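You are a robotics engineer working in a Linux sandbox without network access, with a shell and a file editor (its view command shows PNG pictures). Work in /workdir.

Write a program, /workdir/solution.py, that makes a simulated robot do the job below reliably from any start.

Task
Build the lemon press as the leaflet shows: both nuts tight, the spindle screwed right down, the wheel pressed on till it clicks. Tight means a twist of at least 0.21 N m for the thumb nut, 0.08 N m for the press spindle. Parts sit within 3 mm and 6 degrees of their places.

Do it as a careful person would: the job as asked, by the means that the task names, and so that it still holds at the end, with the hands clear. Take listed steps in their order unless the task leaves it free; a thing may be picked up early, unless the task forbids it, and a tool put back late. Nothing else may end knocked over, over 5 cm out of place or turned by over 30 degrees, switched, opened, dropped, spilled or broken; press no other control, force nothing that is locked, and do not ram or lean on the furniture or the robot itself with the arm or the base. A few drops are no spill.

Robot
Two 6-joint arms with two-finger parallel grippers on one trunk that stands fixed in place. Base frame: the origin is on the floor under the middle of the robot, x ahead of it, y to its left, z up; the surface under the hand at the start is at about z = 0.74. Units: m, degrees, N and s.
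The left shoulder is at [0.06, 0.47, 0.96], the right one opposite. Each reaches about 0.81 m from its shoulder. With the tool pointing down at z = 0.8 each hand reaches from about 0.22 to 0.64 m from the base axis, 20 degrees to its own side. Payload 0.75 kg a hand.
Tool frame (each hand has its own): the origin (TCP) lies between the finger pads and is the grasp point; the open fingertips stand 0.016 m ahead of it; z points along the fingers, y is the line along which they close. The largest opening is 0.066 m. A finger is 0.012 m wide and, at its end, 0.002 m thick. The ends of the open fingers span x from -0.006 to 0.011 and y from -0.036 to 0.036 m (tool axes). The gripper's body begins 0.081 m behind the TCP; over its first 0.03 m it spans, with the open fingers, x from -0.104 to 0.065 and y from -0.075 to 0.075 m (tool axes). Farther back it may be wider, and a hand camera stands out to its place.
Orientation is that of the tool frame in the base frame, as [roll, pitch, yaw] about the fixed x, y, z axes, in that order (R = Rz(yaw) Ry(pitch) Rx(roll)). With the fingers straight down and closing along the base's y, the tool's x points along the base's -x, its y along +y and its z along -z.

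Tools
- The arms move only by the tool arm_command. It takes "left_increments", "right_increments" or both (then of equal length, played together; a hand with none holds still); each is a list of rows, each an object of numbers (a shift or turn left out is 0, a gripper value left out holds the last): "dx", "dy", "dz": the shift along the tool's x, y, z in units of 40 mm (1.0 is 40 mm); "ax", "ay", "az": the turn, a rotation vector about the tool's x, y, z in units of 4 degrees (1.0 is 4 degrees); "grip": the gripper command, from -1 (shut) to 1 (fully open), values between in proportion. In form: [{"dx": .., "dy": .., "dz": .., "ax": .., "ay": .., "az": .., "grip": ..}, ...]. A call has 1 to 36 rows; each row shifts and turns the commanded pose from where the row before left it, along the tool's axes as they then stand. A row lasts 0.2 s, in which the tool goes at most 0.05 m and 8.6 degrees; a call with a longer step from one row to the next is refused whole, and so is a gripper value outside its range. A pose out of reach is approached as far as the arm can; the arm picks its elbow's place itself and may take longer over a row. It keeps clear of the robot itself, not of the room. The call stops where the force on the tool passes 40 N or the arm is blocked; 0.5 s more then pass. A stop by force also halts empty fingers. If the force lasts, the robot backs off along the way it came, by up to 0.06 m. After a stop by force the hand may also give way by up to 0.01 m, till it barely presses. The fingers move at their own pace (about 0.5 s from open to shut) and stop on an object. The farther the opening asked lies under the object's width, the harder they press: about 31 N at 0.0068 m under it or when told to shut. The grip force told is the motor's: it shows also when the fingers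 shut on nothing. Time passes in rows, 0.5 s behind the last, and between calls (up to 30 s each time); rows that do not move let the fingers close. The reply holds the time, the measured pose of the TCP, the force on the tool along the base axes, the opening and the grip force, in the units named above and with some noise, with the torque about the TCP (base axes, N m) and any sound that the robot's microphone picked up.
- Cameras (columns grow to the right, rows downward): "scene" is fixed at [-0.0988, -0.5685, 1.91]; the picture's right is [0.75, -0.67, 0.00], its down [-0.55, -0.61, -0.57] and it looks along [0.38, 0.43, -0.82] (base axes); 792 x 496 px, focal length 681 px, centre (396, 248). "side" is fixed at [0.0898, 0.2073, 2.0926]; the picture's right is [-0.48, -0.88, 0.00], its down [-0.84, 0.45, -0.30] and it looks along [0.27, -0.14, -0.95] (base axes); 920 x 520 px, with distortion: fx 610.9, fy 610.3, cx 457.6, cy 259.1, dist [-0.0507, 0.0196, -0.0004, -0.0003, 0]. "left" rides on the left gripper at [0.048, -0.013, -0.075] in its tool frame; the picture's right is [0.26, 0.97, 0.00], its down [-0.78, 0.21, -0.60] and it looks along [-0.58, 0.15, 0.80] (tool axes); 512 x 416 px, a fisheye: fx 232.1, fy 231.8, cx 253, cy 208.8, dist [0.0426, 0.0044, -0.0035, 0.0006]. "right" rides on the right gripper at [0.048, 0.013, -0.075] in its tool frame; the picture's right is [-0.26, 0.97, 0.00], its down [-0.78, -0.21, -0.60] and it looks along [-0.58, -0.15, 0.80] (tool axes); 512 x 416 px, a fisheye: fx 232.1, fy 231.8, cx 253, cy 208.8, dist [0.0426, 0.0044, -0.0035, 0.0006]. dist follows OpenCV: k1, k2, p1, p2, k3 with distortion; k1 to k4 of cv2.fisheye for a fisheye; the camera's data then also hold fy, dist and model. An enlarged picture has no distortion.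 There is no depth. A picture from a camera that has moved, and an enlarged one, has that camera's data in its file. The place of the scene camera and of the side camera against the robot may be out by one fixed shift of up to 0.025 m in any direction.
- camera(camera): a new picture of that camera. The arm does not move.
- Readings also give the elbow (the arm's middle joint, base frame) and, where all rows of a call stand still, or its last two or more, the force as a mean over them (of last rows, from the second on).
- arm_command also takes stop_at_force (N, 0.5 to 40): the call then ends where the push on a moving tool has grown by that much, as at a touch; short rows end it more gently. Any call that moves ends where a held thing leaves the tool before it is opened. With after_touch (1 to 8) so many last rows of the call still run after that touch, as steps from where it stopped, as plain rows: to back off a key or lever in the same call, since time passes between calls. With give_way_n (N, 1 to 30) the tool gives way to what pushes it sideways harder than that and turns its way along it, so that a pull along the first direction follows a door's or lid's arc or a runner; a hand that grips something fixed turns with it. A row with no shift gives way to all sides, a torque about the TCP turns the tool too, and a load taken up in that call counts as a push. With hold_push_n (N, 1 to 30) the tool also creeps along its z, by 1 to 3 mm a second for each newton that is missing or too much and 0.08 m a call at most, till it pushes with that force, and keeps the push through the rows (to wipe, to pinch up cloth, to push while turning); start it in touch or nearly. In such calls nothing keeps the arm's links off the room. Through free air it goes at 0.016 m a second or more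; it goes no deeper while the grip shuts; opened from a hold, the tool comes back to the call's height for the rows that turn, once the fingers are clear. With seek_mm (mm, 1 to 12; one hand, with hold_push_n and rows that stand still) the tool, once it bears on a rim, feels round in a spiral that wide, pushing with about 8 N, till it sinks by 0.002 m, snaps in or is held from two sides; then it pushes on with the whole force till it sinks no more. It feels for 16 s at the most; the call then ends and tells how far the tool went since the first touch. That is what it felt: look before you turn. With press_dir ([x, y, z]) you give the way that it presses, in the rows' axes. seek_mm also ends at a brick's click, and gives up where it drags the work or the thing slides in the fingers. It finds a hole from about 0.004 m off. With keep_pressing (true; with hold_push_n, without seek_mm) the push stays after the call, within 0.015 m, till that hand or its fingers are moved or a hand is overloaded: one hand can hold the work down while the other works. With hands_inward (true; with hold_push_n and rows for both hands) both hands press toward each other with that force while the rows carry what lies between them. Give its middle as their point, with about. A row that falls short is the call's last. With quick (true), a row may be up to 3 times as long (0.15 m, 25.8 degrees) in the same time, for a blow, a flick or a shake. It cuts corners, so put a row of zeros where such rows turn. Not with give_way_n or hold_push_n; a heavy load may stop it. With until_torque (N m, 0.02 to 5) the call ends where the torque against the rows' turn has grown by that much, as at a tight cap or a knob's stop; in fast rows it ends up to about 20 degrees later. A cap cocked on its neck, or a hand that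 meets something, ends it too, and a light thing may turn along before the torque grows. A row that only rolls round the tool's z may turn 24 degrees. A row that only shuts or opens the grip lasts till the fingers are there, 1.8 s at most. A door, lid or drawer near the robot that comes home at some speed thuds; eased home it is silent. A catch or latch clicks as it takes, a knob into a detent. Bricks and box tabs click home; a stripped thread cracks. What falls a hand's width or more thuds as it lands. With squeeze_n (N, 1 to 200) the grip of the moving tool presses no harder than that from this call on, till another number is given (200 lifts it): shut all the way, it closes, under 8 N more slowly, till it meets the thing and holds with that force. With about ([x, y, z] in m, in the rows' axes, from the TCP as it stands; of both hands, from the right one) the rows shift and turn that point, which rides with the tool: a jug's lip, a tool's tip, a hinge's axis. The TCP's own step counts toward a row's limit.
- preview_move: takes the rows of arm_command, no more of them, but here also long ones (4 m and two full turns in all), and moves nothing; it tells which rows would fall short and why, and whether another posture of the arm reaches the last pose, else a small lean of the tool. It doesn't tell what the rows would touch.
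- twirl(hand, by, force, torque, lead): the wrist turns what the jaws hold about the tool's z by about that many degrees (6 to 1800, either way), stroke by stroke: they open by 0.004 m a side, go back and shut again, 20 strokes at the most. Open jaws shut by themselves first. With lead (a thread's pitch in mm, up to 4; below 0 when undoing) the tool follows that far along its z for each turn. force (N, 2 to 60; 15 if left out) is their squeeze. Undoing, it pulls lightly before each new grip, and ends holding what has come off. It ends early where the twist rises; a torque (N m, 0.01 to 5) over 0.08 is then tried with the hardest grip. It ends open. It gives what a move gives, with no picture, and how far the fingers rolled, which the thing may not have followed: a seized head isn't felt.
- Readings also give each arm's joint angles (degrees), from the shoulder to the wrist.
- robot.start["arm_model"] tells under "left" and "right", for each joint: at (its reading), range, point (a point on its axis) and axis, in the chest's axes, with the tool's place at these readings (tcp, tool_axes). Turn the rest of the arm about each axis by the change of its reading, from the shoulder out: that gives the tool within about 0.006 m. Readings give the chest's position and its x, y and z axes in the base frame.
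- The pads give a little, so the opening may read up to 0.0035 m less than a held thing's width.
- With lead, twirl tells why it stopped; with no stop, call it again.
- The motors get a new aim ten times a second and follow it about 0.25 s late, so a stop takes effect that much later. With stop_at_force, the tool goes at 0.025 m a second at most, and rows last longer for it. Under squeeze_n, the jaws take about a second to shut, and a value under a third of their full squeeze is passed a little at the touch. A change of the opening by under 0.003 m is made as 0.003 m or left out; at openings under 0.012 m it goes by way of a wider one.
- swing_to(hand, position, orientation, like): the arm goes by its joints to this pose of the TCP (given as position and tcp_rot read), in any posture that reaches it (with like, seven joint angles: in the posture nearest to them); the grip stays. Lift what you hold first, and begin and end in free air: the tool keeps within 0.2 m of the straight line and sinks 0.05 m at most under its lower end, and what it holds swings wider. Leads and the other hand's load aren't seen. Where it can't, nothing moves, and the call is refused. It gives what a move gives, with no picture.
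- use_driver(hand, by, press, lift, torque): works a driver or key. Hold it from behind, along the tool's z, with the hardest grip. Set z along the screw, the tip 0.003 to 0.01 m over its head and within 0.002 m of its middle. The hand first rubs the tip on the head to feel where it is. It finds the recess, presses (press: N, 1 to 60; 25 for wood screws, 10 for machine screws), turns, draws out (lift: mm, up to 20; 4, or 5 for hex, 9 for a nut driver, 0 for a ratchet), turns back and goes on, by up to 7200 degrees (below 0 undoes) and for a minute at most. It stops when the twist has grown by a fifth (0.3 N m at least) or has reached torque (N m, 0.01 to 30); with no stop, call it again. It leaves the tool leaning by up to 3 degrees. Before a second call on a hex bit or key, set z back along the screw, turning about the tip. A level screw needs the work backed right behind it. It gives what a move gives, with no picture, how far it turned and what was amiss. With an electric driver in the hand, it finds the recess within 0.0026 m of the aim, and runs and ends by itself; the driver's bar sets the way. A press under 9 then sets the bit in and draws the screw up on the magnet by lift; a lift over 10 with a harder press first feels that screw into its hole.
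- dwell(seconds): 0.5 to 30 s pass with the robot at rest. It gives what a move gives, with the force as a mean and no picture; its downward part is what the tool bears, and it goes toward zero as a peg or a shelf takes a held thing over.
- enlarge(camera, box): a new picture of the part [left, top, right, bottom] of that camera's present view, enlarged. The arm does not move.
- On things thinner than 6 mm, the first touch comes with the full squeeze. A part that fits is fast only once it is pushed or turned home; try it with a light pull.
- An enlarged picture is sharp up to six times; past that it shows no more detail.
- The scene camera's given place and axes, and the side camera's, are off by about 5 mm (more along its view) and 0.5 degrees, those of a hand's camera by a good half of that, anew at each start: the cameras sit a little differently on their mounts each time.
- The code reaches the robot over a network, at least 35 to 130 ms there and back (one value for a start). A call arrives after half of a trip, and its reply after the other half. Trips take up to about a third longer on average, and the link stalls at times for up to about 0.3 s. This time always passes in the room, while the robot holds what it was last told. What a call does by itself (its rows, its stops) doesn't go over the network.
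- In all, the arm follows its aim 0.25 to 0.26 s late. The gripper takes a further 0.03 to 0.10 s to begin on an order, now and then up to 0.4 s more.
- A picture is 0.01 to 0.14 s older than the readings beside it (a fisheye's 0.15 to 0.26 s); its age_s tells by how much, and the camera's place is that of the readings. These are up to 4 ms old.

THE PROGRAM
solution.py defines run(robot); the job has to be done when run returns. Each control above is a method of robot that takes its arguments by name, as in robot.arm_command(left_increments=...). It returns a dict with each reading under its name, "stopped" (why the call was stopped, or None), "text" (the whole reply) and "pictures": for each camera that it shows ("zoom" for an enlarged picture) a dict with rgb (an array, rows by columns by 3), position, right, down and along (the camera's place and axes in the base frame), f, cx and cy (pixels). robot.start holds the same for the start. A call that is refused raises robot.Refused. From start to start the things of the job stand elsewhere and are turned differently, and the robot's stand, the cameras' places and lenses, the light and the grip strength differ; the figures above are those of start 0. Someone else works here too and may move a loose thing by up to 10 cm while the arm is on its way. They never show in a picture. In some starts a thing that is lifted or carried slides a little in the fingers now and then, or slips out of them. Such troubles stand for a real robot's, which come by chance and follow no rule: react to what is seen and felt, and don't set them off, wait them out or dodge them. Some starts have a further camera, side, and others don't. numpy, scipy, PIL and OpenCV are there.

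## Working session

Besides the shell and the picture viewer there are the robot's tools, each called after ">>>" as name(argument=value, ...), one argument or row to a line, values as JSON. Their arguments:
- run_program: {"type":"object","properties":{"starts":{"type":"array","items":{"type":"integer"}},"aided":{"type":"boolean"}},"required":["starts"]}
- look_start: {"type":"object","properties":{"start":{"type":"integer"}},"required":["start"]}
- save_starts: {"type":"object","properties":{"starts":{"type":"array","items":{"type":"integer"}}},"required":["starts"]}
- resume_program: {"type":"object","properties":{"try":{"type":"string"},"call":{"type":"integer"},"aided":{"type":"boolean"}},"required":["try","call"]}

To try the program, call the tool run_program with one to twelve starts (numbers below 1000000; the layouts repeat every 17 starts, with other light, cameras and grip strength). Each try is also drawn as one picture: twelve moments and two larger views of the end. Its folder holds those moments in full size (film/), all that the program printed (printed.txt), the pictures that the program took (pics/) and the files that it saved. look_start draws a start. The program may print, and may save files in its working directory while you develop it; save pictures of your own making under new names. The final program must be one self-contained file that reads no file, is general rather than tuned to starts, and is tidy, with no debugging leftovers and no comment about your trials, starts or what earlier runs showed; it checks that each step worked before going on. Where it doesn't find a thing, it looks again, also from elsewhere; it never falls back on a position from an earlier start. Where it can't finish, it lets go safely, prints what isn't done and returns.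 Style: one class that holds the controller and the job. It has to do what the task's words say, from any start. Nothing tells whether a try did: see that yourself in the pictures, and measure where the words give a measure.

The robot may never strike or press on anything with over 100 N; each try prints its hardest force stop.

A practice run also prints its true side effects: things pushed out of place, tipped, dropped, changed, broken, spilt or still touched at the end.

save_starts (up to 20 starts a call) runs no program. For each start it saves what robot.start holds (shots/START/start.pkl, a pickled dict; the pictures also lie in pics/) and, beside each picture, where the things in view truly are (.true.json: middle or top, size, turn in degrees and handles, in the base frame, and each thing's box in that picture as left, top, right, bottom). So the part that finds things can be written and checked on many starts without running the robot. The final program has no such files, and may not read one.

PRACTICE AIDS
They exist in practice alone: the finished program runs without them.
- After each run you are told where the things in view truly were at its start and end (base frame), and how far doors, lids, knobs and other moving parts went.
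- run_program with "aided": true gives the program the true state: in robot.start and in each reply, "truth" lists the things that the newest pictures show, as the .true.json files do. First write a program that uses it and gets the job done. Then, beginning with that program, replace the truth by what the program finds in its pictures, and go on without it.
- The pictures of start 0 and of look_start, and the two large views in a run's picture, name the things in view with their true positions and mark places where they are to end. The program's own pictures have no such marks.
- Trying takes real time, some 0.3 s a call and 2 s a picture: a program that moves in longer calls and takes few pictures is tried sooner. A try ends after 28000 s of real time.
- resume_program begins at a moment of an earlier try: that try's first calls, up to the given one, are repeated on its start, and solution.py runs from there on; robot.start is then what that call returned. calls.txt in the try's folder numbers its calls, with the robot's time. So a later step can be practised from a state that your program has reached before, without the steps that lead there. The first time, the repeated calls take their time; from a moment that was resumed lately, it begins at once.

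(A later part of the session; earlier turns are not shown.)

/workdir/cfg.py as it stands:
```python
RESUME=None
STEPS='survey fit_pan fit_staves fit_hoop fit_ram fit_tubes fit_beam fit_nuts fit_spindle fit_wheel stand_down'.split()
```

```bash
cd /workdir; cat src/40_vision.py src/45_find.py
```

```text
    # ------------------------------------------------------------------------------------------------- vision

    def make_view(self, picture, camera):
        image = cv2.GaussianBlur(picture["rgb"].astype(np.float32), (0, 0), 0.7)
        return Record(picture=picture, camera=camera, image=image, slopes={}, colours={}, stances=self.latest.stances)

    def revisit(self, moment):
        """Poses the arms, in the belief, as they stood at a view or a reply."""
        for arm, (joints, opening) in zip(self.arms.values(), moment.stances):
            self.set_joints(arm, joints)
            for sign, finger in zip((-1, 1), arm.fingers):
                finger.pose = shift(y=sign * opening / 2)

    @staticmethod
    def project(picture, points):
        """Pixels for points given in the camera's axes."""
        flat = points[..., :2]
        if picture.get("model") == "fisheye":
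            angle = np.arctan2(length(flat), points[..., 2])
            flat = unit(flat) * (angle * np.polyval([*picture["dist"][::-1], 1], angle ** 2))[..., None]
        else:
            flat = flat / np.maximum(points[..., 2:], 1e-6)
        return flat * [picture["f"], picture.get("fy", picture["f"])] + [picture["cx"], picture["cy"]]

    @staticmethod
    def in_frame(picture, pixels):
        height, width = picture["rgb"].shape[:2]
        inside = np.all((pixels > 4) & (pixels < [width - 5, height - 5]), axis=-1)
        if picture.get("model") == "fisheye":
            inside &= length(pixels - [picture["cx"], picture["cy"]]) < 0.49 * width
        return inside

    @staticmethod
    def blocked(planes, points, eye, margin):
        """Which points cannot be seen from the eye, for solids that are grown by the margin."""
        normals, size = planes[..., :3].reshape(-1, 3).T, (len(points), *planes.shape[:2])
        room = (margin - planes[..., 3].ravel() - points @ normals).reshape(size)
        rate = ((eye - points) @ normals).reshape(size)
        cross = room / np.where(rate == 0, 1e-9, rate)
        return np.any(np.where(rate < 0, cross, 0).max(axis=2) < np.where(rate >= 0, cross, 1).min(axis=2), axis=1)

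    def screens(self, camera, body):
        """The shapes that may stand between a camera and a body, as (shape, pose, margin)."""
        eye, middle = self.where(camera)[:3, 3], place_points(self.where(body), body.shape.middle)
        found = []
        for other in self.bodies:
            if other.shape is None or other is body or (other.kind == "palm" and other.parent is camera.parent):
                continue
            pose = self.where(other)
            centre = place_points(pose, other.shape.middle)
            share = np.clip((centre - eye) @ (middle - eye) / length(middle - eye) ** 2, 0, 1)
            if length(eye + share * (middle - eye) - centre) < other.shape.radius + share * body.shape.radius:
                found.append((other.shape, pose, 1.0 if other.kind in ("finger", "palm") else -0.3))
        return found

    def visible(self, view, shape, pose, points, screens):
        """Which points of a shape show in the view, with the shape at a pose in the camera's axes."""
        seen = self.in_frame(view.picture, self.project(view.picture, place_points(pose, points)))
        camera = self.where(view.camera)
        for other, other_pose, margin in [(shape, camera @ pose, -0.35)] + screens:
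            to_other = invert(other_pose) @ camera
            seen[seen] = ~self.blocked(other.planes, place_points(to_other @ pose, points[seen]), to_other[:3, 3], margin)
        return seen

    def edges(self, view, shape, pose, screens):
        """The points and tangents of the shape's edges and outlines that show in the view."""
        eye = invert(pose)[:3, 3]
        points, tangents = [shape.points], [shape.tangents]
        toward = eye[:2] - shape.cylinders[:, :2]
        spread = np.arccos(np.minimum(shape.cylinders[:, 3] / length(toward), 1))
        for sign in (-1, 1):
            angle = np.arctan2(toward[:, 1], toward[:, 0]) + sign * spread
            points.append(shape.cylinders[:, :3] + shape.cylinders[:, 3:] * np.c_[np.cos(angle), np.sin(angle), 0 * angle])
            tangents.append(np.tile(UP, (len(angle), 1)))
        points, tangents = np.vstack(points), np.vstack(tangents)
        keep = length(np.cross(unit(points - eye), tangents)) > 0.15
        keep[keep] = self.visible(view, shape, pose, points[keep], screens)
        return points[keep], tangents[keep]

    def pixel_flow(self, view, pose, points):
        """The points' pixels, and how these move for a unit of each twist of the shape."""
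        pixels = self.project(view.picture, place_points(pose, points))
        moved = [self.project(view.picture, place_points(pose @ pose_of(step), points)) for step in 0.01 * np.eye(6)]
        return pixels, (np.stack(moved, axis=2) - pixels[..., None]) / 0.01

    def pixel_normals(self, view, pose, points, tangents):
        along = unit(self.project(view.picture, place_points(pose, points + 0.02 * tangents))
                     - self.project(view.picture, place_points(pose, points)))
        return along[:, ::-1] * [-1, 1]

    @staticmethod
    def slopes(view, blur):
        """The strength of the picture's edges across eight directions, less what all directions share, in hundredths."""
        if blur not in view.slopes:
            image = np.log(cv2.GaussianBlur(view.image, (0, 0), 0.6 * blur) + 25)
            across, down = cv2.Sobel(image, -1, 1, 0) / 8, cv2.Sobel(image, -1, 0, 1) / 8
            maps = np.stack([length(across * float(np.cos(a)) + down * float(np.sin(a))) for a in np.arange(8) * np.pi / 8])
            maps = maps / (maps.max(axis=0) + 0.06 / blur)
            view.slopes[blur] = np.rint(100 * (maps - maps.mean(axis=0))).astype(np.int8)
        return view.slopes[blur]

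    def search_edges(self, view, pose, points, tangents, root):
        """Searches the likely poses (pose + root @ offset) on ever finer grids for the best overlap of edges."""
        pick = np.linspace(0, len(points) - 1, min(len(points), 160)).astype(int)
        points, tangents = points[pick], tangents[pick]
        height, width = view.image.shape[:2]
        offset, reach = np.zeros(6), None
        while True:
            here = pose @ pose_of(root @ offset)
            pixels, flow = self.pixel_flow(view, here, points)
            normals = self.pixel_normals(view, here, points, tangents)
            if reach is None:
                _, spread, axes = np.linalg.svd((flow @ root).reshape(-1, 6) / np.sqrt(len(points)), full_matrices=False)
                reach = 3 * spread
            if reach.max() < 4:
                return offset
            step = next(s for s in (2, 3, 4, 6, 8, 12, 16, 24, 32, 64) if np.prod(2 * (reach // s) + 1) < 30000 or s == 64)
            ticks = [np.arange(-(r // step), r // step + 1) * step / max(s, 1e-9) for r, s in zip(reach, spread)]
            trials = np.stack(np.meshgrid(*ticks), axis=-1).reshape(-1, 6) @ axes
            direction = np.round(np.arctan2(normals[:, 1], normals[:, 0]) * 8 / np.pi).astype(int) % 8
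            scores = []
            for batch in np.array_split(trials, len(trials) // 1000 + 1):
                moved = (batch @ (flow @ root).reshape(-1, 6).T + pixels.ravel() + 0.5).astype(np.int32)
                rows, columns = moved[:, 1::2].clip(0, height - 1), moved[:, ::2].clip(0, width - 1)
                scores.append(self.slopes(view, step)[direction, rows, columns].mean(axis=1))
            offset = offset + trials[np.argmax(np.concatenate(scores) - 0.4 * np.sum((offset + trials) ** 2, axis=1))]
            reach = np.minimum(reach, 1.5 * step if step > 2 else 0)

    @staticmethod
    def match_edges(view, pixels, normals, spread):
        """For each point, the distance along its normal to the likeliest edge, and that edge's strength."""
        reach = int(2 * spread) + 2
        ticks = np.arange(-reach - 1, reach + 2)
        profile = 0
        for aside in (-1.5, 0, 1.5):
            at = (pixels + aside * normals[:, ::-1] * [1, -1])[:, None] + ticks[:, None] * normals[:, None]
            profile += cv2.remap(view.image, at.astype(np.float32), None, cv2.INTER_LINEAR, borderMode=cv2.BORDER_REPLICATE)
        slope = length((profile[:, 2:] - profile[:, :-2]) / (profile.mean(axis=1, keepdims=True) + 75)) / 2
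        before, here, after = slope[:, :-2], slope[:, 1:-1], slope[:, 2:]
        score = ((here >= before) & (here > after)) * np.minimum(here, 0.2) * np.exp(-0.5 * (ticks[2:-2] / spread) ** 2)
        rows, best = np.arange(len(pixels)), score.argmax(axis=1)
        before, here, after = before[rows, best], here[rows, best], after[rows, best]
        fraction = np.clip(0.5 * (before - after) / np.minimum(before - 2 * here + after, -1e-9), -0.5, 0.5)
        return ticks[2:-2][best] + fraction, np.clip((here - 0.012) / 0.04, 0, 1) * (score[rows, best] > 0)

    def fit(self, view, body):
        """Fits a body's edges to a view, within what the belief allows; None if too little of it shows."""
        start = invert(self.where(view.camera)) @ self.where(body)
        screens = self.screens(view.camera, body)
        points, tangents = self.edges(view, body.shape, start, screens)
        if len(points) < 15:
            return None
        matrix = self.relative_sensitivity(body, view.camera)
        matrix[5] *= body.kind not in ROUND
        floor = np.square(np.r_[[0.12] * 3, [0.15 / body.shape.radius / RADIAN] * 3])
        root = np.linalg.cholesky(matrix @ self.covariance @ matrix.T + np.diag(floor))
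        offset = self.search_edges(view, start, points, tangents, root)
        for spread in (3.0, 2.0, 1.5, 1.2):
            pose = start @ pose_of(root @ offset)
            if spread > 1.8:
                points, tangents = self.edges(view, body.shape, pose, screens)
                if len(points) < 15:
                    return None
            pixels, flow = self.pixel_flow(view, pose, points)
            normals = self.pixel_normals(view, pose, points, tangents)
            distance, strength = self.match_edges(view, pixels, normals, spread)
            flow = np.einsum("ni,nij->nj", normals, flow)
            noise = np.hypot(0.35, 0.25 * length(flow[:, :3]))
            flow, step = flow @ root, np.zeros(6)
            for tolerance in np.geomspace(spread, 0.5 * spread, 4):
                miss = (distance - flow @ step) / np.maximum(tolerance, 1.5 * noise)
                weight = strength / (1 + miss ** 2) ** 2 / noise ** 2 * min(0.4, 60 / len(points))
                information = flow.T @ (flow * weight[:, None]) + np.eye(6)
                step = np.linalg.solve(information, flow.T @ (weight * distance) - offset)
            offset = offset + step
        agreeing = (np.abs(distance - flow @ step) < 2 * noise) & (strength > 0.1)
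        return Record(pose=start @ pose_of(root @ offset), offset=offset, information=information,
                      gain=np.linalg.solve(root, matrix @ self.covariance).T, share=agreeing.mean(), count=len(points))

    def observe(self, view, body):
        """Updates the belief from a body's edges in a view. Gives the share of them that it saw, or 0 for too few."""
        for _ in range(3):
            fit = self.fit(view, body)
            if fit is None or fit.share < 0.4 or length(fit.offset) > 7:
                return 0.0
            before = self.where(view.camera), self.where(body)
            self.correct(fit.gain @ fit.offset)
            if np.abs(twist_between(invert(before[0]) @ before[1], fit.pose)).max() < 4:
                break
        self.covariance -= fit.gain @ (np.eye(6) - np.linalg.inv(fit.information)) @ fit.gain.T
        return fit.share

    # ------------------------------------------------------------------------------------------------ finding

    @staticmethod
    def colour_map(view, colour):
        """How likely each pixel has a colour. Dark pixels, those of the robot, tell nothing."""
        if not view.colours:
            image = np.log(view.image + 8)
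            features = np.dstack([image[..., 0] - image[..., 1], image[..., 2] - image[..., 1], image[..., 1]])
            arm = view.camera.parent
            lit = features[image[..., 1] > 4]
            if arm.table_colour is None:
                blueness = lit[:, 1] - np.abs(lit[:, 0] + 0.15)
                arm.table_colour = np.median(lit[blueness > np.percentile(blueness, 85)], axis=0)
            alike = lit[length((lit - arm.table_colour) / [0.06, 0.06, 0.8]) < 1]
            if len(alike) > 8000:
                arm.table_colour = np.median(alike, axis=0)
            features -= arm.table_colour
            match = {name: sum(np.exp(-0.5 * np.sum(np.square((features - mean) / spread), axis=2))
                               for mean, spread in np.float32(looks)) for name, looks in COLOURS.items()}
            shares = {name: value / (value + 0.06 + (name != "table") * match["table"]) for name, value in match.items()}
            shares["dark"] = np.clip((arm.table_colour[2] - 1.0 - image.max(axis=2)) / 0.25, 0, 1)
            view.colours = {name: np.uint8(255 * share + 0.5) for name, share in shares.items()}
        return view.colours[colour] / np.float32(255)

    def members(self, body):
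        """The body and all that it carries."""
        return [body] + [member for other in self.bodies if other.parent is body for member in self.members(other)]

    def skin_of(self, body, pose):
        """Points, normals and colours of the skin of a body and all that it carries, with the body at a pose."""
        move = pose @ invert(self.where(body))
        parts = [(member.shape, move @ self.where(member)) for member in self.members(body)]
        return (np.vstack([place_points(at, shape.skin) for shape, at in parts]),
                np.vstack([shape.normals @ at[:3, :3].T for shape, at in parts]),
                np.concatenate([shape.colours for shape, _ in parts]))

    def template(self, body, resting):
        """Some points of a resting body and of the table around it, as (point, colour, weight)."""
        points, normals, colours = self.skin_of(body, resting)
        picks = np.flatnonzero(normals[:, 2] > -0.3)
        picks = picks[spread_out(points[picks] * [1, 1, 0.5], 70)]
        plan = np.zeros((160, 160), np.uint8)
        plan[tuple(np.round(points[:, :2].T / 2).astype(int) + 80)] = 1
        distance = cv2.distanceTransform(1 - cv2.morphologyEx(plan, cv2.MORPH_CLOSE, np.ones((3, 3))), cv2.DIST_L2, 5)
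        halo = at_height(2.0 * (np.argwhere(np.abs(distance - 3.2) < 0.5) - 80), 0)
        halo = halo[spread_out(halo, 50)]
        return ([(points[k], colours[k], 1 / len(picks)) for k in picks]
                + [(point, "table", 1 / len(halo)) for point in halo])

    def colour_fit(self, view, colour, palette=(), covered=0):
        """How well a colour fits each pixel that no other thing covers, and what a pixel counts that cannot be seen.
        As a thing hides parts of itself, the other colours of its palette fit nearly as well."""
        dark, unseen = self.colour_map(view, "dark"), 0.55 if colour == "table" else 0.25
        fits = np.max([self.colour_map(view, colour)] + [0.8 * self.colour_map(view, other) for other in palette
                                                         if "table" not in (colour, other)], axis=0)
        return np.maximum(fits * (1 - covered) * (1 - dark), unseen * np.maximum(dark, covered)), unseen

    def layer(self, view, grid, fits, unseen):
        """The fit of a colour at each point of a grid in the room."""
        pixels = self.project(view.picture, place_points(invert(self.where(view.camera)), grid)).astype(np.float32)
        return cv2.remap(fits, pixels, None, cv2.INTER_LINEAR, borderValue=unseen)

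    def candidates(self, view, body, restings):
        """The resting poses at which the body's colours fit a view best, as (score, pose, view)."""
        self.revisit(view)
        camera, cell, found = self.where(view.camera), 3.0, []
        height = camera[2, 3] - TABLE
        centre = camera[:2, 3] + 0.6 * height * camera[:2, 2]
        size, pad = 2 * int((60 + 0.7 * height) / cell) + 1, int((length(body.shape.corners).max() + 25) / cell)
        ticks = (np.arange(size + 2 * pad) - size // 2 - pad) * cell
        grid = np.stack(np.meshgrid(centre[0] + ticks, centre[1] + ticks, [TABLE], indexing="ij"), axis=-1)[:, :, 0]
        table = cv2.morphologyEx(np.uint8(self.layer(view, grid, *self.colour_fit(view, "table")) > 0.6), cv2.MORPH_OPEN, np.ones((5, 5)))
        if table.any():
            cv2.fillConvexPoly(table, cv2.convexHull(cv2.findNonZero(table)), 1)
        on_top = cv2.distanceTransform(table, cv2.DIST_L2, 3)[pad:-pad, pad:-pad] * cell > 0.5 * body.shape.half[:2].min()
        covered = self.silhouette(view, [other for other in self.bodies if other.kind in RESTINGS and self.root_of(other) is not body])
        for resting, period in restings:
            points, colours, weights = zip(*self.template(body, resting))
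            keys = [(colour, 5 * round(point[2] / 5)) for point, colour in zip(points, colours)]
            fits = {colour: self.colour_fit(view, colour, set(colours), covered) for colour in set(colours)}
            layers = {(colour, z): self.layer(view, grid + z * UP, *fits[colour]) for colour, z in set(keys)}
            for yaw in np.linspace(0, period, 4 * int(period * RADIAN * body.shape.radius / 28) or 1, endpoint=False):
                within, around = np.zeros((2, size, size), np.float32)
                cells = np.round(turned(np.array(points)[:, :2], yaw) / cell).astype(int) + pad
                for (i, j), key, weight in zip(cells, keys, weights):
                    total = around if key[0] == "table" else within
                    total += weight * layers[key][i:i + size, j:j + size]
                score = np.sqrt(within * around)
                for i, j in np.argwhere(on_top & (score > 0.52) & (score == cv2.dilate(score, np.ones((9, 9))))):
                    found.append((score[i, j], on_table(*grid[i + pad, j + pad, :2], yaw) @ resting, view))
        return found

    def silhouette(self, view, bodies):
        """The pixels of a view that these bodies cover."""
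        covered, to_camera = np.zeros(view.image.shape[:2], np.uint8), invert(self.where(view.camera))
        for body in bodies:
            pose = to_camera @ self.where(body)
            for corners in (place_points(pose, corners) for corners, _ in body.shape.solids if length(pose[:3, 3]) < 1000):
                if unit(corners)[:, 2].min() > -0.2:
                    cv2.fillConvexPoly(covered, cv2.convexHull(np.int32(self.project(view.picture, corners) + 0.5)), 1)
        return covered

    def resemblance(self, view, bodies):
        """How much of a body shows in a view, how far that has its colours, and how far its outline ends them."""
        to_camera = invert(self.where(view.camera))
        colours = {name: self.colour_map(view, name) for name in {"dark", "table"}.union(*(body.shape.colours for body in bodies))}
        outline = self.silhouette(view, bodies)
        shown, matching = [], []
        for member in bodies:
            shape, pose = member.shape, to_camera @ self.where(member)
            facing = np.sum(unit(invert(pose)[:3, 3] - shape.skin) * shape.normals, axis=1) > 0.25
            picks = np.flatnonzero(facing)[::max(1, facing.sum() // 150)]
            own = [screen for screen in self.screens(view.camera, member) if screen[2] < 0]
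            pixels = self.project(view.picture, place_points(pose, shape.skin[picks]))
            column, row = np.int32(pixels + 0.5).clip(0, np.subtract(outline.shape[::-1], 1)).T
            lit = self.in_frame(view.picture, pixels) & (colours["dark"][row, column] < 0.5)
            seen = lit & self.visible(view, shape, pose, shape.skin[picks], own)
            shown += list(lit)
            matching += [(colours[name][r, c], 0.4 if name == "steel" else 1.0)
                         for name, r, c in zip(shape.colours[picks][seen], row[seen], column[seen])]
        distance = cv2.distanceTransform(1 - outline, cv2.DIST_L2, 3)
        halo = (distance > 2) & (distance < 5) & (colours["dark"] < 0.5)
        if len(matching) < 10 or halo.sum() < 10:
            return 0.0, 0.0, 0.0
        fits, weights = np.transpose(matching)
        return np.mean(shown), np.average(fits, weights=weights), colours["table"][halo].mean()

    def remember(self):
        """A function that takes the belief back to what it is now."""
        covariance, errors = self.covariance.copy(), [(arm.joints, arm.errors.copy()) for arm in self.arms.values()]
        places = [(body.parent, body.pose) for body in self.bodies]

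        def recall():
            self.covariance = covariance.copy()
            for arm, (joints, values) in zip(self.arms.values(), errors):
                arm.joints, arm.errors = joints, values.copy()
            for body, place in zip(self.bodies, places):
                body.parent, body.pose = place
        return recall

    def evidence(self, view, body):
        """Updates the belief from a view that may show the body. Positive if it does, negative if it should and does not."""
        self.revisit(view)
        distance = length(self.where(body)[:3, 3] - self.where(view.camera)[:3, 3])
        if distance > 450 + body.shape.radius:
            return 0.0
        shown, *at_first = self.resemblance(view, self.members(body))
        if shown < 0.5:
            return 0.0
        recall = self.remember()
        share = self.observe(view, body)
        shown, matching, outline = self.resemblance(view, self.members(body))
        score = min(share + matching + outline - 1.9, 4 * (matching - 0.5))
        if score <= 0 or not share:
            recall()
            score = np.clip(sum(at_first) - 1.55, -0.3, 0)
        return score * shown ** 2 * 350 / max(distance, 200)

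    def find(self, body, views, restings):
        """Searches views for a body that rests on the table. True if it was found; the belief then holds it."""
        others = cKDTree(self.obstacles(body, *self.arms.values())[len(self.clutter):])
        guesses = []
        for guess in sorted((guess for view in views for guess in self.candidates(view, body, restings)), key=lambda guess: -guess[0]):
            if len(guesses) == 11 or (guesses and guess[0] < guesses[0][0] - 0.22):
                break
            moves = [length(place_points(guess[1] - other[1], body.shape.corners)) for other in guesses]
            if (all(move.max() > 12 + 0.3 * body.shape.radius for move in moves) and sum(move.min() < 25 for move in moves) < 3
                    and np.mean(others.query(place_points(guess[1], body.shape.skin[::9]))[0] < 8) < 0.25):
                guesses.append(guess)
        recall = best = self.remember()
        best_score = 0.15
        for _, pose, first in guesses:
            self.revisit(first)
            self.put(body, first.camera, invert(self.where(first.camera)) @ pose, np.zeros(6))
            self.put(body, None, pose, FLAT * [6, 6, 0, 0, 0, 220 / body.shape.radius], kept=FLAT)
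            score = self.evidence(first, body)
            if score > -0.15:
                score += sum(self.evidence(view, body) for view in views if view is not first)
            if score > best_score:
                best, best_score = self.remember(), score
            recall()
        best()
        if best is not recall and body is self.pan:
            self.find_spout(views)
        self.revisit(self.latest)
        return best is not recall

    def find_spout(self, views):
        """The pan looks much the same from all four sides; its spout tells which way it stands."""
        spout, scores = self.pan.shape.skin[self.pan.shape.skin[:, 1] < -75], np.zeros(4)
        quarters = [self.pan.pose @ turn("z", angle) for angle in range(0, 360, 90)]
        for view in views:
            self.revisit(view)
            grid = np.array([place_points(pose, spout) for pose in quarters])
            scores += self.layer(view, grid, *self.colour_fit(view, "cream")).mean(axis=1)
        self.put(self.pan, None, quarters[scores.argmax()], FLAT * 0.5, kept=FLAT)
```

```bash
cd /workdir; cat dev0.py dev1.py final.py ed.py build.py; cat m2.sh; wc -l mock.py; ls runs | tail -14
```

```text
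import pickle, time, traceback
class Spy:
    """records every call"""
    def __init__(s,robot): s._r=robot; s.start=robot.start; s.Refused=robot.Refused; s.rec=[]; s.f=open('png.bin','w+b'); s.tag='start'; s.keep('start',{},robot.start); s.t=0
    def keep(s,name,k,r):
        d={a:v for a,v in r.items() if a!='pictures'}; d['call']=name; d['args']=k; d['tag']=s.tag
        d['pictures']={c:dict(p,rgb=s.f.write(cv2.imencode('.png',p['rgb'])[1].tobytes())) for c,p in r.get('pictures',{}).items()}; s.rec.append(d); s.t=r.get('time_s',getattr(s,'t',0))
    def __getattr__(s,name):
        def f(**k):
            r=getattr(s._r,name)(**k); s.keep(name,k,r); return r
        return f
    def save(s):
        import os,resource; print('peak MB',resource.getrusage(resource.RUSAGE_SELF).ru_maxrss//1024); s.f.seek(0)
        for d in s.rec:
            for p in d['pictures'].values(): p['rgb']=np.frombuffer(s.f.read(p['rgb']),np.uint8)
        pickle.dump(s.rec,open('rec.pkl','wb')); os.remove('png.bin')
LOG=open('log.txt','w') if __name__!='offline' else None
def log(*a): print(*a,file=LOG,flush=True)
np.set_printoptions(precision=2,suppress=True,linewidth=200)
import functools,io
def P(T): return np.round(np.r_[T[:3,3],Rotation.from_matrix(T[:3,:3]).as_euler('ZYX',True)],1)
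def brief(x):
    if isinstance(x,Record):
        if hasattr(x,'side'): return x.side[0].upper()
        if hasattr(x,'kind'): return x.kind
        if hasattr(x,'cost') and hasattr(x,'arm'): return f'<{x.arm.side} cost {x.cost:.2f} tilt {angle_between(x.pick[:3,2],-UP):.0f}/{angle_between(x.put[:3,2],-UP):.0f} {x.grasp.use}>'
        return '.'
    if isinstance(x,np.ndarray): return str(P(x)) if x.shape==(4,4) else str(x.round(1)) if x.size<7 else '#'
    if isinstance(x,(float,np.floating)): return f'{x:.2f}'
    if isinstance(x,(list,tuple)): return '('+','.join(map(brief,x))+')' if len(x)<5 else '#'
    return str(x)[:40]
DEPTH=[0]
def traced(name,extra=None,head=False):
    f=getattr(PressBuilder,name)
    def g(s,*a,**k):
        if head: log(' '*DEPTH[0]+f'[{len(s.robot.rec)-1} t{s.robot.t:.0f}]>',name,*map(brief,a))
        DEPTH[0]+=head; t0=time.process_time(); pre=extra(s,a,None) if extra else None
        try: r=f(s,*a,**k)
        except PressBuilder.Trouble as e:
            if not getattr(e,'told',0): log(' '*DEPTH[0]+'TROUBLE',name,e); e.told=1
            raise
        finally: DEPTH[0]-=head
        dt=time.process_time()-t0
        if not head: log(' '*DEPTH[0]+f'[{len(s.robot.rec)-1}]',name,*[brief(x) for x in a if isinstance(x,Record) and hasattr(x,'kind')],'->',brief(r) if not isinstance(r,dict) else '',extra(s,a,pre) if extra else '',f'cpu{dt:.1f}' if dt>.6 else '')
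        return r
    setattr(PressBuilder,name,g)
def x_conf(s,a,pre):
    if pre is None: s.obs=[]; return invert(s.where(a[0].camera))@s.where(a[1])@shift(*a[1].shape.middle)
    T=invert(s.where(a[0].camera))@s.where(a[1])@shift(*a[1].shape.middle); return f'{twist_between(pre,T).round(1)} {s.obs}'
def x_move(s,a,pre): return 1 if pre is None else f'miss {(s.where(a[0])-a[1])[:3,3].round(1)} calls {len(s.robot.rec)-s.n0}' if 1 else 0
def x_move(s,a,pre):
    if pre is None: return len(s.robot.rec)
    return f'miss {(s.where(a[0])-a[1])[:3,3].round(1)} n{len(s.robot.rec)-pre}'
_obs,_res=PressBuilder.observe,PressBuilder.resemblance
def obs(s,v,b): r=_obs(s,v,b); s.__dict__.setdefault('obs',[]).append(round(float(r),2)); return r
def res(s,v,b): r=_res(s,v,b); s.__dict__.setdefault('obs',[]).append([round(float(x),2) for x in r]); return r
PressBuilder.observe,PressBuilder.resemblance=obs,res
for n in 'put_down look_round pick put_in set_aside search recover survey draw_base_near check_seat line_up close_in'.split()+[n for n in 'start_thread screw_home press_on offer hand_over'.split() if hasattr(PressBuilder,n)]: traced(n,head=True)
traced('confirm',x_conf); traced('settle',x_move); traced('lower',x_move); traced('travel',x_move); traced('plan'); traced('stroke',lambda s,a,p:1 if p is None else f'wound {s.wound(a[0]):.0f}'); traced('take_thread',lambda s,a,p:1 if p is None else f'z {a[1].pose[2,3]:.1f} tcp {(invert(s.where(a[1]))@s.where(a[0]))[:3,3].round(1)}'); traced('find',lambda s,a,p: 1 if p is None else P(s.where(a[0])))
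def x_push(s,a,p):
    if p is None: return 1
    r=s.robot.rec[-1]; arm=a[0]
    return f"F {r[arm.side+'_force']} T {r[arm.side+'_ft_torque']} lead {(arm.aim-arm.joints).round(2)} tcp {P(s.where(arm))} load {P(invert(s.where(s.base))@s.where(arm.held)) if arm.held else ''} "+' | '.join(l for l in r['text'].splitlines() if not l.startswith(('left','right','chest','time')))
traced('push',x_push); traced('set_grip',lambda s,a,p: 1 if p is None else f'open {a[0].opening:.1f} f {a[0].grip_force}'); traced('plan_base',lambda s,a,p:1)
_look=PressBuilder.look
def look(s,arm):
    v=_look(s,arm); s.robot.rec[-1]['belief']=[(b.kind,s.where(b)) for b in s.bodies]; return v
PressBuilder.look=look
def state(b):
    r=b.robot; b.robot=None
    for a in b.arms.values():
        if getattr(a,'view',None): a.view.slopes={}; a.view.colours={}
    d=pickle.dumps({k:v for k,v in b.__dict__.items()}); b.robot=r; return d
def run(robot):
    spy=Spy(robot); b=PressBuilder(spy); t0=time.time(); steps=STEPS
    if RESUME:
        b.__dict__.update(pickle.load(open(RESUME,'rb'))); b.robot=spy; b.note(robot.start)
    try:
        for name in steps:
            spy.tag=name if isinstance(name,str) else 'x'; log('=====',name,len(spy.rec)-1,'t',spy.t,'real',round(time.time()-t0),'cpu',round(time.process_time()))
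            if name=='draw_base_near': b.persist(b.draw_base_near)
            elif isinstance(name,str): getattr(b,name)()
            else: name(b)
            open(f'after_{spy.tag}_{len(spy.rec)-1}.pkl','wb').write(state(b))
        print('DONE')
    except Exception as e: log(traceback.format_exc()); print('EXC',spy.tag,repr(e))
    spy.save(); print('real',round(time.time()-t0),'robot',spy.t)
def run(robot):
    PressBuilder(robot).build()
def sub(f,a,b,n=1):
    p='/workdir/src/'+f if not f.startswith('/') else f; s=open(p).read(); assert s.count(a)>=1,(f,a[:60]); assert n!=1 or s.count(a)==1,('many',f,a[:60]); open(p,'w').write(s.replace(a,b))
def method(f,name,text):
    """replace a whole method (incl. decorator) by text"""
    import re
    p='/workdir/src/'+f; s=open(p).read()
    m=re.search(r'(    @staticmethod\n)?    def '+name+r'\(.*?(?=\n    (?:@|def |# ---)|\Z)',s,re.S); assert m,name
    open(p,'w').write(s[:m.start()]+(text.strip('\n')+'\n' if text else '')+s[m.end()+(0 if text else 1):])
import glob,sys
def core(): return ''.join(open(f).read() for f in sorted(glob.glob('/workdir/src/*.py')))
if __name__=='__main__':
    s=core(); open('/workdir/core.py','w').write(s)
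    if len(sys.argv)>1: open('/workdir/solution.py','w').write(s+''.join('\n\n'+open(f).read() for f in sys.argv[1:]))
export OMP_NUM_THREADS=1 OPENBLAS_NUM_THREADS=1; python3 build.py; A=("$@"); h=$(( (${#A[@]}+1)/2 ))
(python3 mock.py "${A[@]:0:$h}" > v/o1.txt 2>&1 & sleep 1; python3 mock.py "${A[@]:$h}" > v/o2.txt 2>&1; wait); cat v/o1.txt v/o2.txt
39 mock.py
017_start5
017_start6
017_start7
017_start8
019_start17
019_start18
019_start19
019_start20
019_start22
019_start23
019_start26
019_start27
019_start28
019_start31
```

```bash
cd /workdir; sed -n '/===== fit_ram/,$p' runs/019_start27/log.txt | cut -c1-210 | head -90
```

```text
===== fit_ram 448 t 666.4 real 1143 cpu 150
[448] plan ram -> <left cost 1.60 tilt 30/30 carry>  cpu0.7
[448 t666]> pick L ram .
 [448 t666]> close_in L ram .
  [450] travel L -> None miss [-0.2  1.   0.2] n2 cpu0.7
  [451] confirm ram -> True [-1.3  0.2 -0.9 -0.   0.1  0. ] [0.93, [1.0, 0.88, 0.91]] 
  [453] confirm ram -> True [-0.5  0.2  0.4 -0.  -0.   0. ] [0.93, [1.0, 0.89, 0.74]] 
  [454] settle L -> None miss [ 0.8 -2.   0.8] n1 
  [456] settle L -> None miss [-0.  -0.3 -0.5] n1 
  [457] set_grip L ->  open 26.6 f 32.7 
 [459] confirm ram -> True [-0.4  0.3  0.3 -0.3 -0.2 -0. ] [0.93, [1.0, 0.88, 0.69]] 
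[459] plan ram -> <left cost 0.91 tilt 29/30 carry>  
[460] travel L -> None miss [ 0.4  0.7 -0.6] n1 cpu2.1
[461] confirm ram -> True [-0.  0.  0.  0.  0. -0.] [0.93, [0.53, 0.81, 0.27]] 
[461] confirm base -> True [-0.1  0.  -0.2  0.  -0.   0.1] [0.97, [0.64, 0.79, 0.78]] 
[461] confirm pan -> True [ 0.3 -0.   0.1  0.  -0.   0.1] [0.91, [0.63, 0.43, 0.11]] 
[461] confirm hoop -> True [-0.  -0.1  0.   0.  -0.   0. ] [0.93, [0.66, 0.85, 0.02]] 
[461 t691]> put_in L . [ 0.  0. 15. 90.  0.  0.]
 [461 t691]> line_up L . [ 0.  0. 15. 90.  0.  0.] (0,0)
  [463] confirm ram -> True [-0.   0.   0.1  0.1  0.  -0. ] [0.92, [0.48, 0.81, 0.23]] 
  [463] confirm base -> True [-0.4 -0.3 -0.2  0.   0.  -0. ] [0.98, [0.61, 0.78, 0.72]] 
  [463] confirm pan -> True [ 0.2 -0.   0.   0.   0.   0. ] [0.84, [0.57, 0.56, 0.09]] 
  [463] confirm hoop -> True [-0.1 -0.   0.1  0.  -0.  -0. ] [0.93, [0.76, 0.85, 0.1]] 
  [464] settle L -> None miss [-0.1  0.5  0.4] n1 
 [466] lower L -> 0.79 miss [-0.1 -0.4  0.8] n2 
 [467] confirm ram -> True [-1.7  0.9  0.2  2.3  4.3  0. ] [0.9, [0.56, 0.76, 0.07]] 
 [471] lower L -> 21.68 miss [ 4.  -1.3 21.7] n4 
 TROUBLE put_in the ram sticks on its way in
[472 t704]> recover
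 [473] confirm ram -> True [-7.4  4.2  3.5 13.5 23.   0. ] [0.0, 0.0, 0.56, [0.75, 0.67, 0.31], 0.8, [0.77, 0.72, 0.28]] cpu0.7
[473] plan ram -> None  
[473 t704]> set_aside ram .
 [473] plan ram -> None  
 [473] plan ram -> None  
 [473] plan ram -> None  
 [473] plan ram -> None  
 [473] plan ram -> None  
 [473] plan ram -> None  
 [473] plan ram -> None  
 [473] plan ram -> None  
 [473] plan ram -> None  
 [473] plan ram -> None  
 [473] plan ram -> None  
 [473] plan ram -> None  
 [473] plan ram -> None  
 [473] plan ram -> None  
 [473] plan ram -> None  
 [473] plan ram -> None  
 [473] plan ram -> None  
 [473] plan ram -> None  
 [473] plan ram -> None  
 [473] plan ram -> None  
 [473] plan ram -> None  
 [473] plan ram -> None  
 [473] plan ram -> None  
 [473] plan ram -> None  
 [473] plan ram -> None  
 [473] plan ram -> None  
 [473] plan ram -> None  
 [473] plan ram -> None  
 [473] plan ram -> None  
 [473] plan ram -> None  
 [473] plan ram -> None  
 [473] plan ram -> None  
 [473] plan ram -> None  
 [473] plan ram -> None  
 [473] plan ram -> None  
 [473] plan ram -> None  
 [473] plan ram -> None  
 [473] plan ram -> None  
 [473] plan ram -> None  
 [473] plan ram -> None  
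 [473] plan ram -> None  
 [473] plan ram -> None  
 [473] plan ram -> None  
 [473] plan ram -> None  
 [473] plan ram -> None  
 [473] plan ram -> None  
 [473] plan ram -> None  
 [473] plan ram -> None  
 [473] plan ram -> None  
 [473] plan ram -> None  
 [473] plan ram -> None  
 [473] plan ram -> None  
 [473] plan ram -> None  
 [473] plan ram -> None  
 [473] plan ram -> None  
 [473] plan ram -> None  
 [473] plan ram -> None  
 [473] plan ram -> None  
```

```bash
cd /workdir; sed -n '/===== fit_wheel/,$p' runs/019_start28/log.txt | cut -c1-200 | head -80; cat mock.py
```

```text
===== fit_wheel 978 t 1415.1 real 2316 cpu 193
[978] plan wheel -> <right cost 1.88 tilt 30/30 carry>  
[978 t1415]> pick R wheel .
 [980] travel L -> None miss [ 1.1 -1.9  2.3] n2 
 [980 t1420]> close_in R wheel .
  [982] travel R -> None miss [-0.1  0.5  0.2] n2 
  [983] confirm wheel -> True [ 0.2  0.4 -0.7  0.1  0.   0. ] [0.77, [0.94, 0.8, 0.5]] 
  [985] confirm wheel -> True [ 0.1 -0.2  0.3  0.  -0.  -0. ] [0.73, [0.89, 0.81, 0.42], 0.74] 
  [985] settle R -> None miss [0.1 1.5 1.3] n0 
  [988] settle R -> None miss [ 0.5 -0.9 -0.5] n2 
  [989] set_grip R ->  open 22.6 f 33.6 
 [991] confirm wheel -> True [ 0.4 -0.4  0.6  1.   0.4 -0. ] [0.77, [0.71, 0.81, 0.47]] 
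[991] plan wheel -> <right cost 0.85 tilt 30/31 carry>  
[992] travel R -> None miss [ 1.  -1.1 -2.5] n1 cpu0.7
[993] confirm wheel -> True [ 0.   0.1 -0.1  0.5 -0.1 -0. ] [0.76, [0.78, 0.71, 0.26]] 
[993] confirm base -> False [0. 0. 0. 0. 0. 0.] [0.0, 0.0] 
[993] confirm beam -> False [0. 0. 0. 0. 0. 0.] [0.45] 
[993 t1440]> recover
 [994] confirm wheel -> True [-0.1  0.1  0.1  0.2  0.1 -0. ] [0.75, [0.8, 0.71, 0.26]] 
 [994 t1440]> search base
  [994 t1440]> look_round [381.9  83.5 770. ]
   [995] travel R -> None miss [-0.   0.3  1.7] n1 
   [996] travel L -> None miss [1.6 0.2 1.5] n1 
   [998] travel L -> None miss [ 0.2  0.2 -0.2] n1 
   [1000] travel L -> None miss [-0.8  0.2 -0.8] n1 
  [1001] confirm base -> True [-0.1  0.5 -0.1  0.  -0.  -3.2] [0.5, 0.8, [0.86, 0.9, 0.37]] 
  [1001] confirm base -> True [ 0.4  0.   1.   0.  -0.1 -0.3] [0.87, [0.97, 0.69, 0.6]] 
  [1001] confirm base -> True [ 0.3 -0.8  0.9 -0.  -0.1 -0.1] [0.95, [0.98, 0.77, 0.53]] 
[1001] plan wheel -> <right cost 0.72 tilt 0/32 carry>  
[1002] travel L -> None miss [-0.4 -1.   2.7] n1 
[1003] travel R -> None miss [ 0.6 -1.5 -3.2] n1 
[1004] confirm wheel -> True [-0.1  0.2 -0.   0.3  0.3 -0. ] [0.73, [0.8, 0.7, 0.34], 0.72, 0.72, 0.72] 
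[1004] confirm base -> True [-0.2 -0.1  0.4  0.   0.   0.1] [0.78, [0.54, 0.84, 0.34]] 
[1004] confirm beam -> True [ 0.3 -0.1 -0.4  0.   0.   0. ] [0.78, [0.64, 0.77, 0.22]] 
[1004 t1464]> press_on R . [   0.    0.   14. -165.    0.    0.]
 [1004 t1464]> line_up R . [   0.    0.   14. -165.    0.    0.] (0,0)
  [1006] confirm wheel -> True [-0.1  0.1  0.2 -0.1  0.1 -0. ] [0.8, [0.79, 0.68, 0.34]] 
  [1006] confirm base -> True [ 0.3 -0.2 -0.2 -0.  -0.   0. ] [0.81, [0.54, 0.84, 0.31]] 
  [1006] confirm beam -> True [ 0.2  0.  -0.2 -0.  -0.  -0. ] [0.82, [0.59, 0.7, 0.21]] 
  [1007] settle R -> None miss [-0.2  0.1 -1.4] n1 
 [1009] lower R -> 5.71 miss [0.5 1.6 5.7] n2 
 [1009 t1470]> line_up R . [   0.    0.   14. -165.    0.    0.] (0,0)
  [1011] confirm wheel -> True [-0.2  0.3  0.4  5.4  5.7  0. ] [0.54, 0.77, [0.74, 0.68, 0.36]] 
  [1011] confirm base -> True [-0.1  0.1  0.5  0.1  0.   0.1] [1.0, [0.49, 0.83, 0.3]] 
  [1011] confirm beam -> True [ 0.2 -0.2 -0.1  0.   0.  -0. ] [0.83, [0.61, 0.61, 0.22]] 
  [1013] confirm wheel -> True [-0.  -0.  -0.1  0.2  0.3  0. ] [0.72, [0.77, 0.7, 0.27], 0.73, 0.73, 0.72] 
  [1013] confirm base -> False [0. 0. 0. 0. 0. 0.] [0.0, 0.0] 
  [1013] confirm beam -> True [-0.1  0.  -0.3  0.  -0.  -0.1] [0.85, [0.49, 0.7, 0.28]] 
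  [1017] settle R -> None miss [0.7 0.  1.3] n4 
 [1019] lower R -> 6.09 miss [1.  2.5 6.1] n2 
 [1019 t1480]> line_up R . [   0.    0.   14. -165.    0.    0.] (1.20,0)
  [1021] confirm wheel -> True [ 0.1  0.2  0.6  6.7  7.3 -0. ] [0.51, 0.68, [0.79, 0.63, 0.29], 0.72, 0.76] cpu0.8
  [1021] confirm base -> False [0. 0. 0. 0. 0. 0.] [0.0, 0.0] 
  [1021] confirm beam -> True [-0.1  0.1 -0.5  0.   0.  -0. ] [0.85, [0.51, 0.66, 0.33]] 
  [1023] confirm wheel -> True [-0.   0.   0.1  0.2  0.1 -0. ] [0.72, [0.78, 0.65, 0.11], 0.72, 0.72, 0.72] 
  [1023] confirm base -> False [0. 0. 0. 0. 0. 0.] [0.0, 0.0] 
  [1023] confirm beam -> True [ 0.3  0.3 -0.4  0.1 -0.  -0.1] [0.9, [0.55, 0.69, 0.35]] 
  [1027] settle R -> None miss [-0.1 -0.2  2.3] n4 
 [1029] lower R -> 7.86 miss [0.3 2.6 7.9] n2 
 [1029 t1492]> line_up R . [   0.    0.   14. -165.    0.    0.] (-0.60,1)
  [1031] confirm wheel -> True [-0.1  0.  -0.   0.2  0.1 -0. ] [0.74, [0.8, 0.66, 0.12], 0.72, 0.73, 0.74] 
  [1031] confirm base -> False [0. 0. 0. 0. 0. 0.] [0.0, 0.0] 
  [1031] confirm beam -> True [-0.2 -0.  -0.4  0.   0.  -0. ] [0.89, [0.55, 0.71, 0.35]] 
  [1031] settle R -> None miss [ 0.   0.1 -0.1] n0 
 [1033] lower R -> 7.91 miss [1.  2.5 7.9] n2 
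 [1033 t1496]> line_up R . [   0.    0.   14. -165.    0.    0.] (-0.60,-1)
  [1035] confirm wheel -> True [-0.1  0.   0.1  0.5  0.6  0. ] [0.76, [0.79, 0.64, 0.1]] 
  [1035] confirm base -> False [0. 0. 0. 0. 0. 0.] [0.0, 0.0] 
  [1035] confirm beam -> True [ 0.1  0.2 -0.2  0.   0.  -0. ] [0.91, [0.57, 0.7, 0.34]] 
  [1039] settle R -> None miss [1.2 0.3 3.2] n4 
 [1041] lower R -> 6.00 miss [2.  2.4 6. ] n2 
 [1041 t1504]> line_up R . [   0.    0.   14. -165.    0.    0.] (-2,0)
  [1043] confirm wheel -> True [ 0.3 -0.2  0.2  6.5  6.1 -0. ] [0.52, 0.69, [0.91, 0.71, 0.06], 0.69, 0.67] cpu0.7
  [1043] confirm base -> False [0. 0. 0. 0. 0. 0.] [0.0, 0.0] 
  [1043] confirm beam -> True [ 0.1  0.2 -0.2 -0.   0.  -0. ] [0.91, [0.57, 0.78, 0.33]] 
  [1045] confirm wheel -> True [-0.1  0.1  0.1 -0.   0.1 -0. ] [0.66, [0.91, 0.69, 0.04], 0.66, 0.65, 0.66] 
  [1045] confirm base -> False [0. 0. 0. 0. 0. 0.] [0.0, 0.0] 
  [1045] confirm beam -> True [ 0.1  0.4  0.   0.1 -0.1 -0.1] [0.89, [0.57, 0.84, 0.38]] 
  [1049] settle R -> None miss [2.8 0.8 2.9] n4 
 TROUBLE lower the arm could not go where it was sent
# kinematic mock: vision bypassed, layouts from a pickled belief
from off import *
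import sys,traceback
class Mock(PressBuilder):
    def play(s,moves,opening=None,**o):
        n=0
        for arm,aims in moves:
            aims=list(aims); n=max(n,sum(len(s.rows_to(arm,a)) for a in aims)); arm.joints=aims[-1]
            if opening is not None: arm.opening=opening if opening>0 else s.width-1
        s.t+=.2*n+.6; s.latest=Record(stances=[(a.joints,a.opening) for a in s.arms.values()]); s.revisit(s.latest)
    def leads(s,arm,j): return np.zeros((2,6))
    def renew_aim(s,arm): pass
    def watch_load(s,*a): s.looks+=1
    def look(s,arm): s.looks+=1
    def confirm(s,*a): return True
    def close_in(s,arm,body,grasp): s.width=grasp.width; super().close_in(arm,body,grasp)
    def pick(s,arm,body,grasp):
        s.note_.append(f'{body.kind}{arm.side[0].upper()}{angle_between((s.where(body)@grasp.pose)[:3,2],-UP):.0f}'); super().pick(arm,body,grasp)
    def line_up(s,arm,goal,seat,*a):
        super().line_up(arm,goal,seat,*a); s.note_[-1]+=f'>{angle_between(s.where(arm)[:3,2],-UP):.0f}'+('t' if goal.parent is None else '')
    def start_thread(s,arm,goal,seat): s.put_in(arm,goal,seat)
    def screw_home(s,*a): pass
    def press_on(s,arm,goal,seat): goal.loose=False; s.put_in(arm,goal,seat)
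    def shows(s,*a): return True
    def persist(s,action,*a): return action(*a)
def mock(path,steps):
    b=Mock.__new__(Mock); b.__dict__.update(pickle.load(open(path,'rb'))); b.t=0; b.looks=0; b.note_=[]
    for a in b.arms.values(): a.aim=a.joints
    for x in b.bodies: x.__dict__.setdefault("places",[]); x.__dict__.setdefault("last_seen",None)
    t0=time.time()
    try:
        for n in steps:
            getattr(b,n)()
            if n=='fit_pan': T=b.where(b.base); b.note_.append(f'BASE({T[0,3]:.0f},{T[1,3]:.0f},{yaw_of(T):.0f};front {b.front:.0f})')
    except PressBuilder.Trouble as e: b.note_.append('TROUBLE '+str(e)); b.tb=traceback.format_exc()
    return b,f"t{b.t:.0f} looks{b.looks} cpu{time.time()-t0:.0f} "+' '.join(b.note_).replace('staveL0>0 ','s')
if __name__=='__main__':
    exec(open('cfg.py').read())
    for p in sys.argv[1:]: print(p.split('/')[-1],mock(p,STEPS[1:])[1],flush=True)
```

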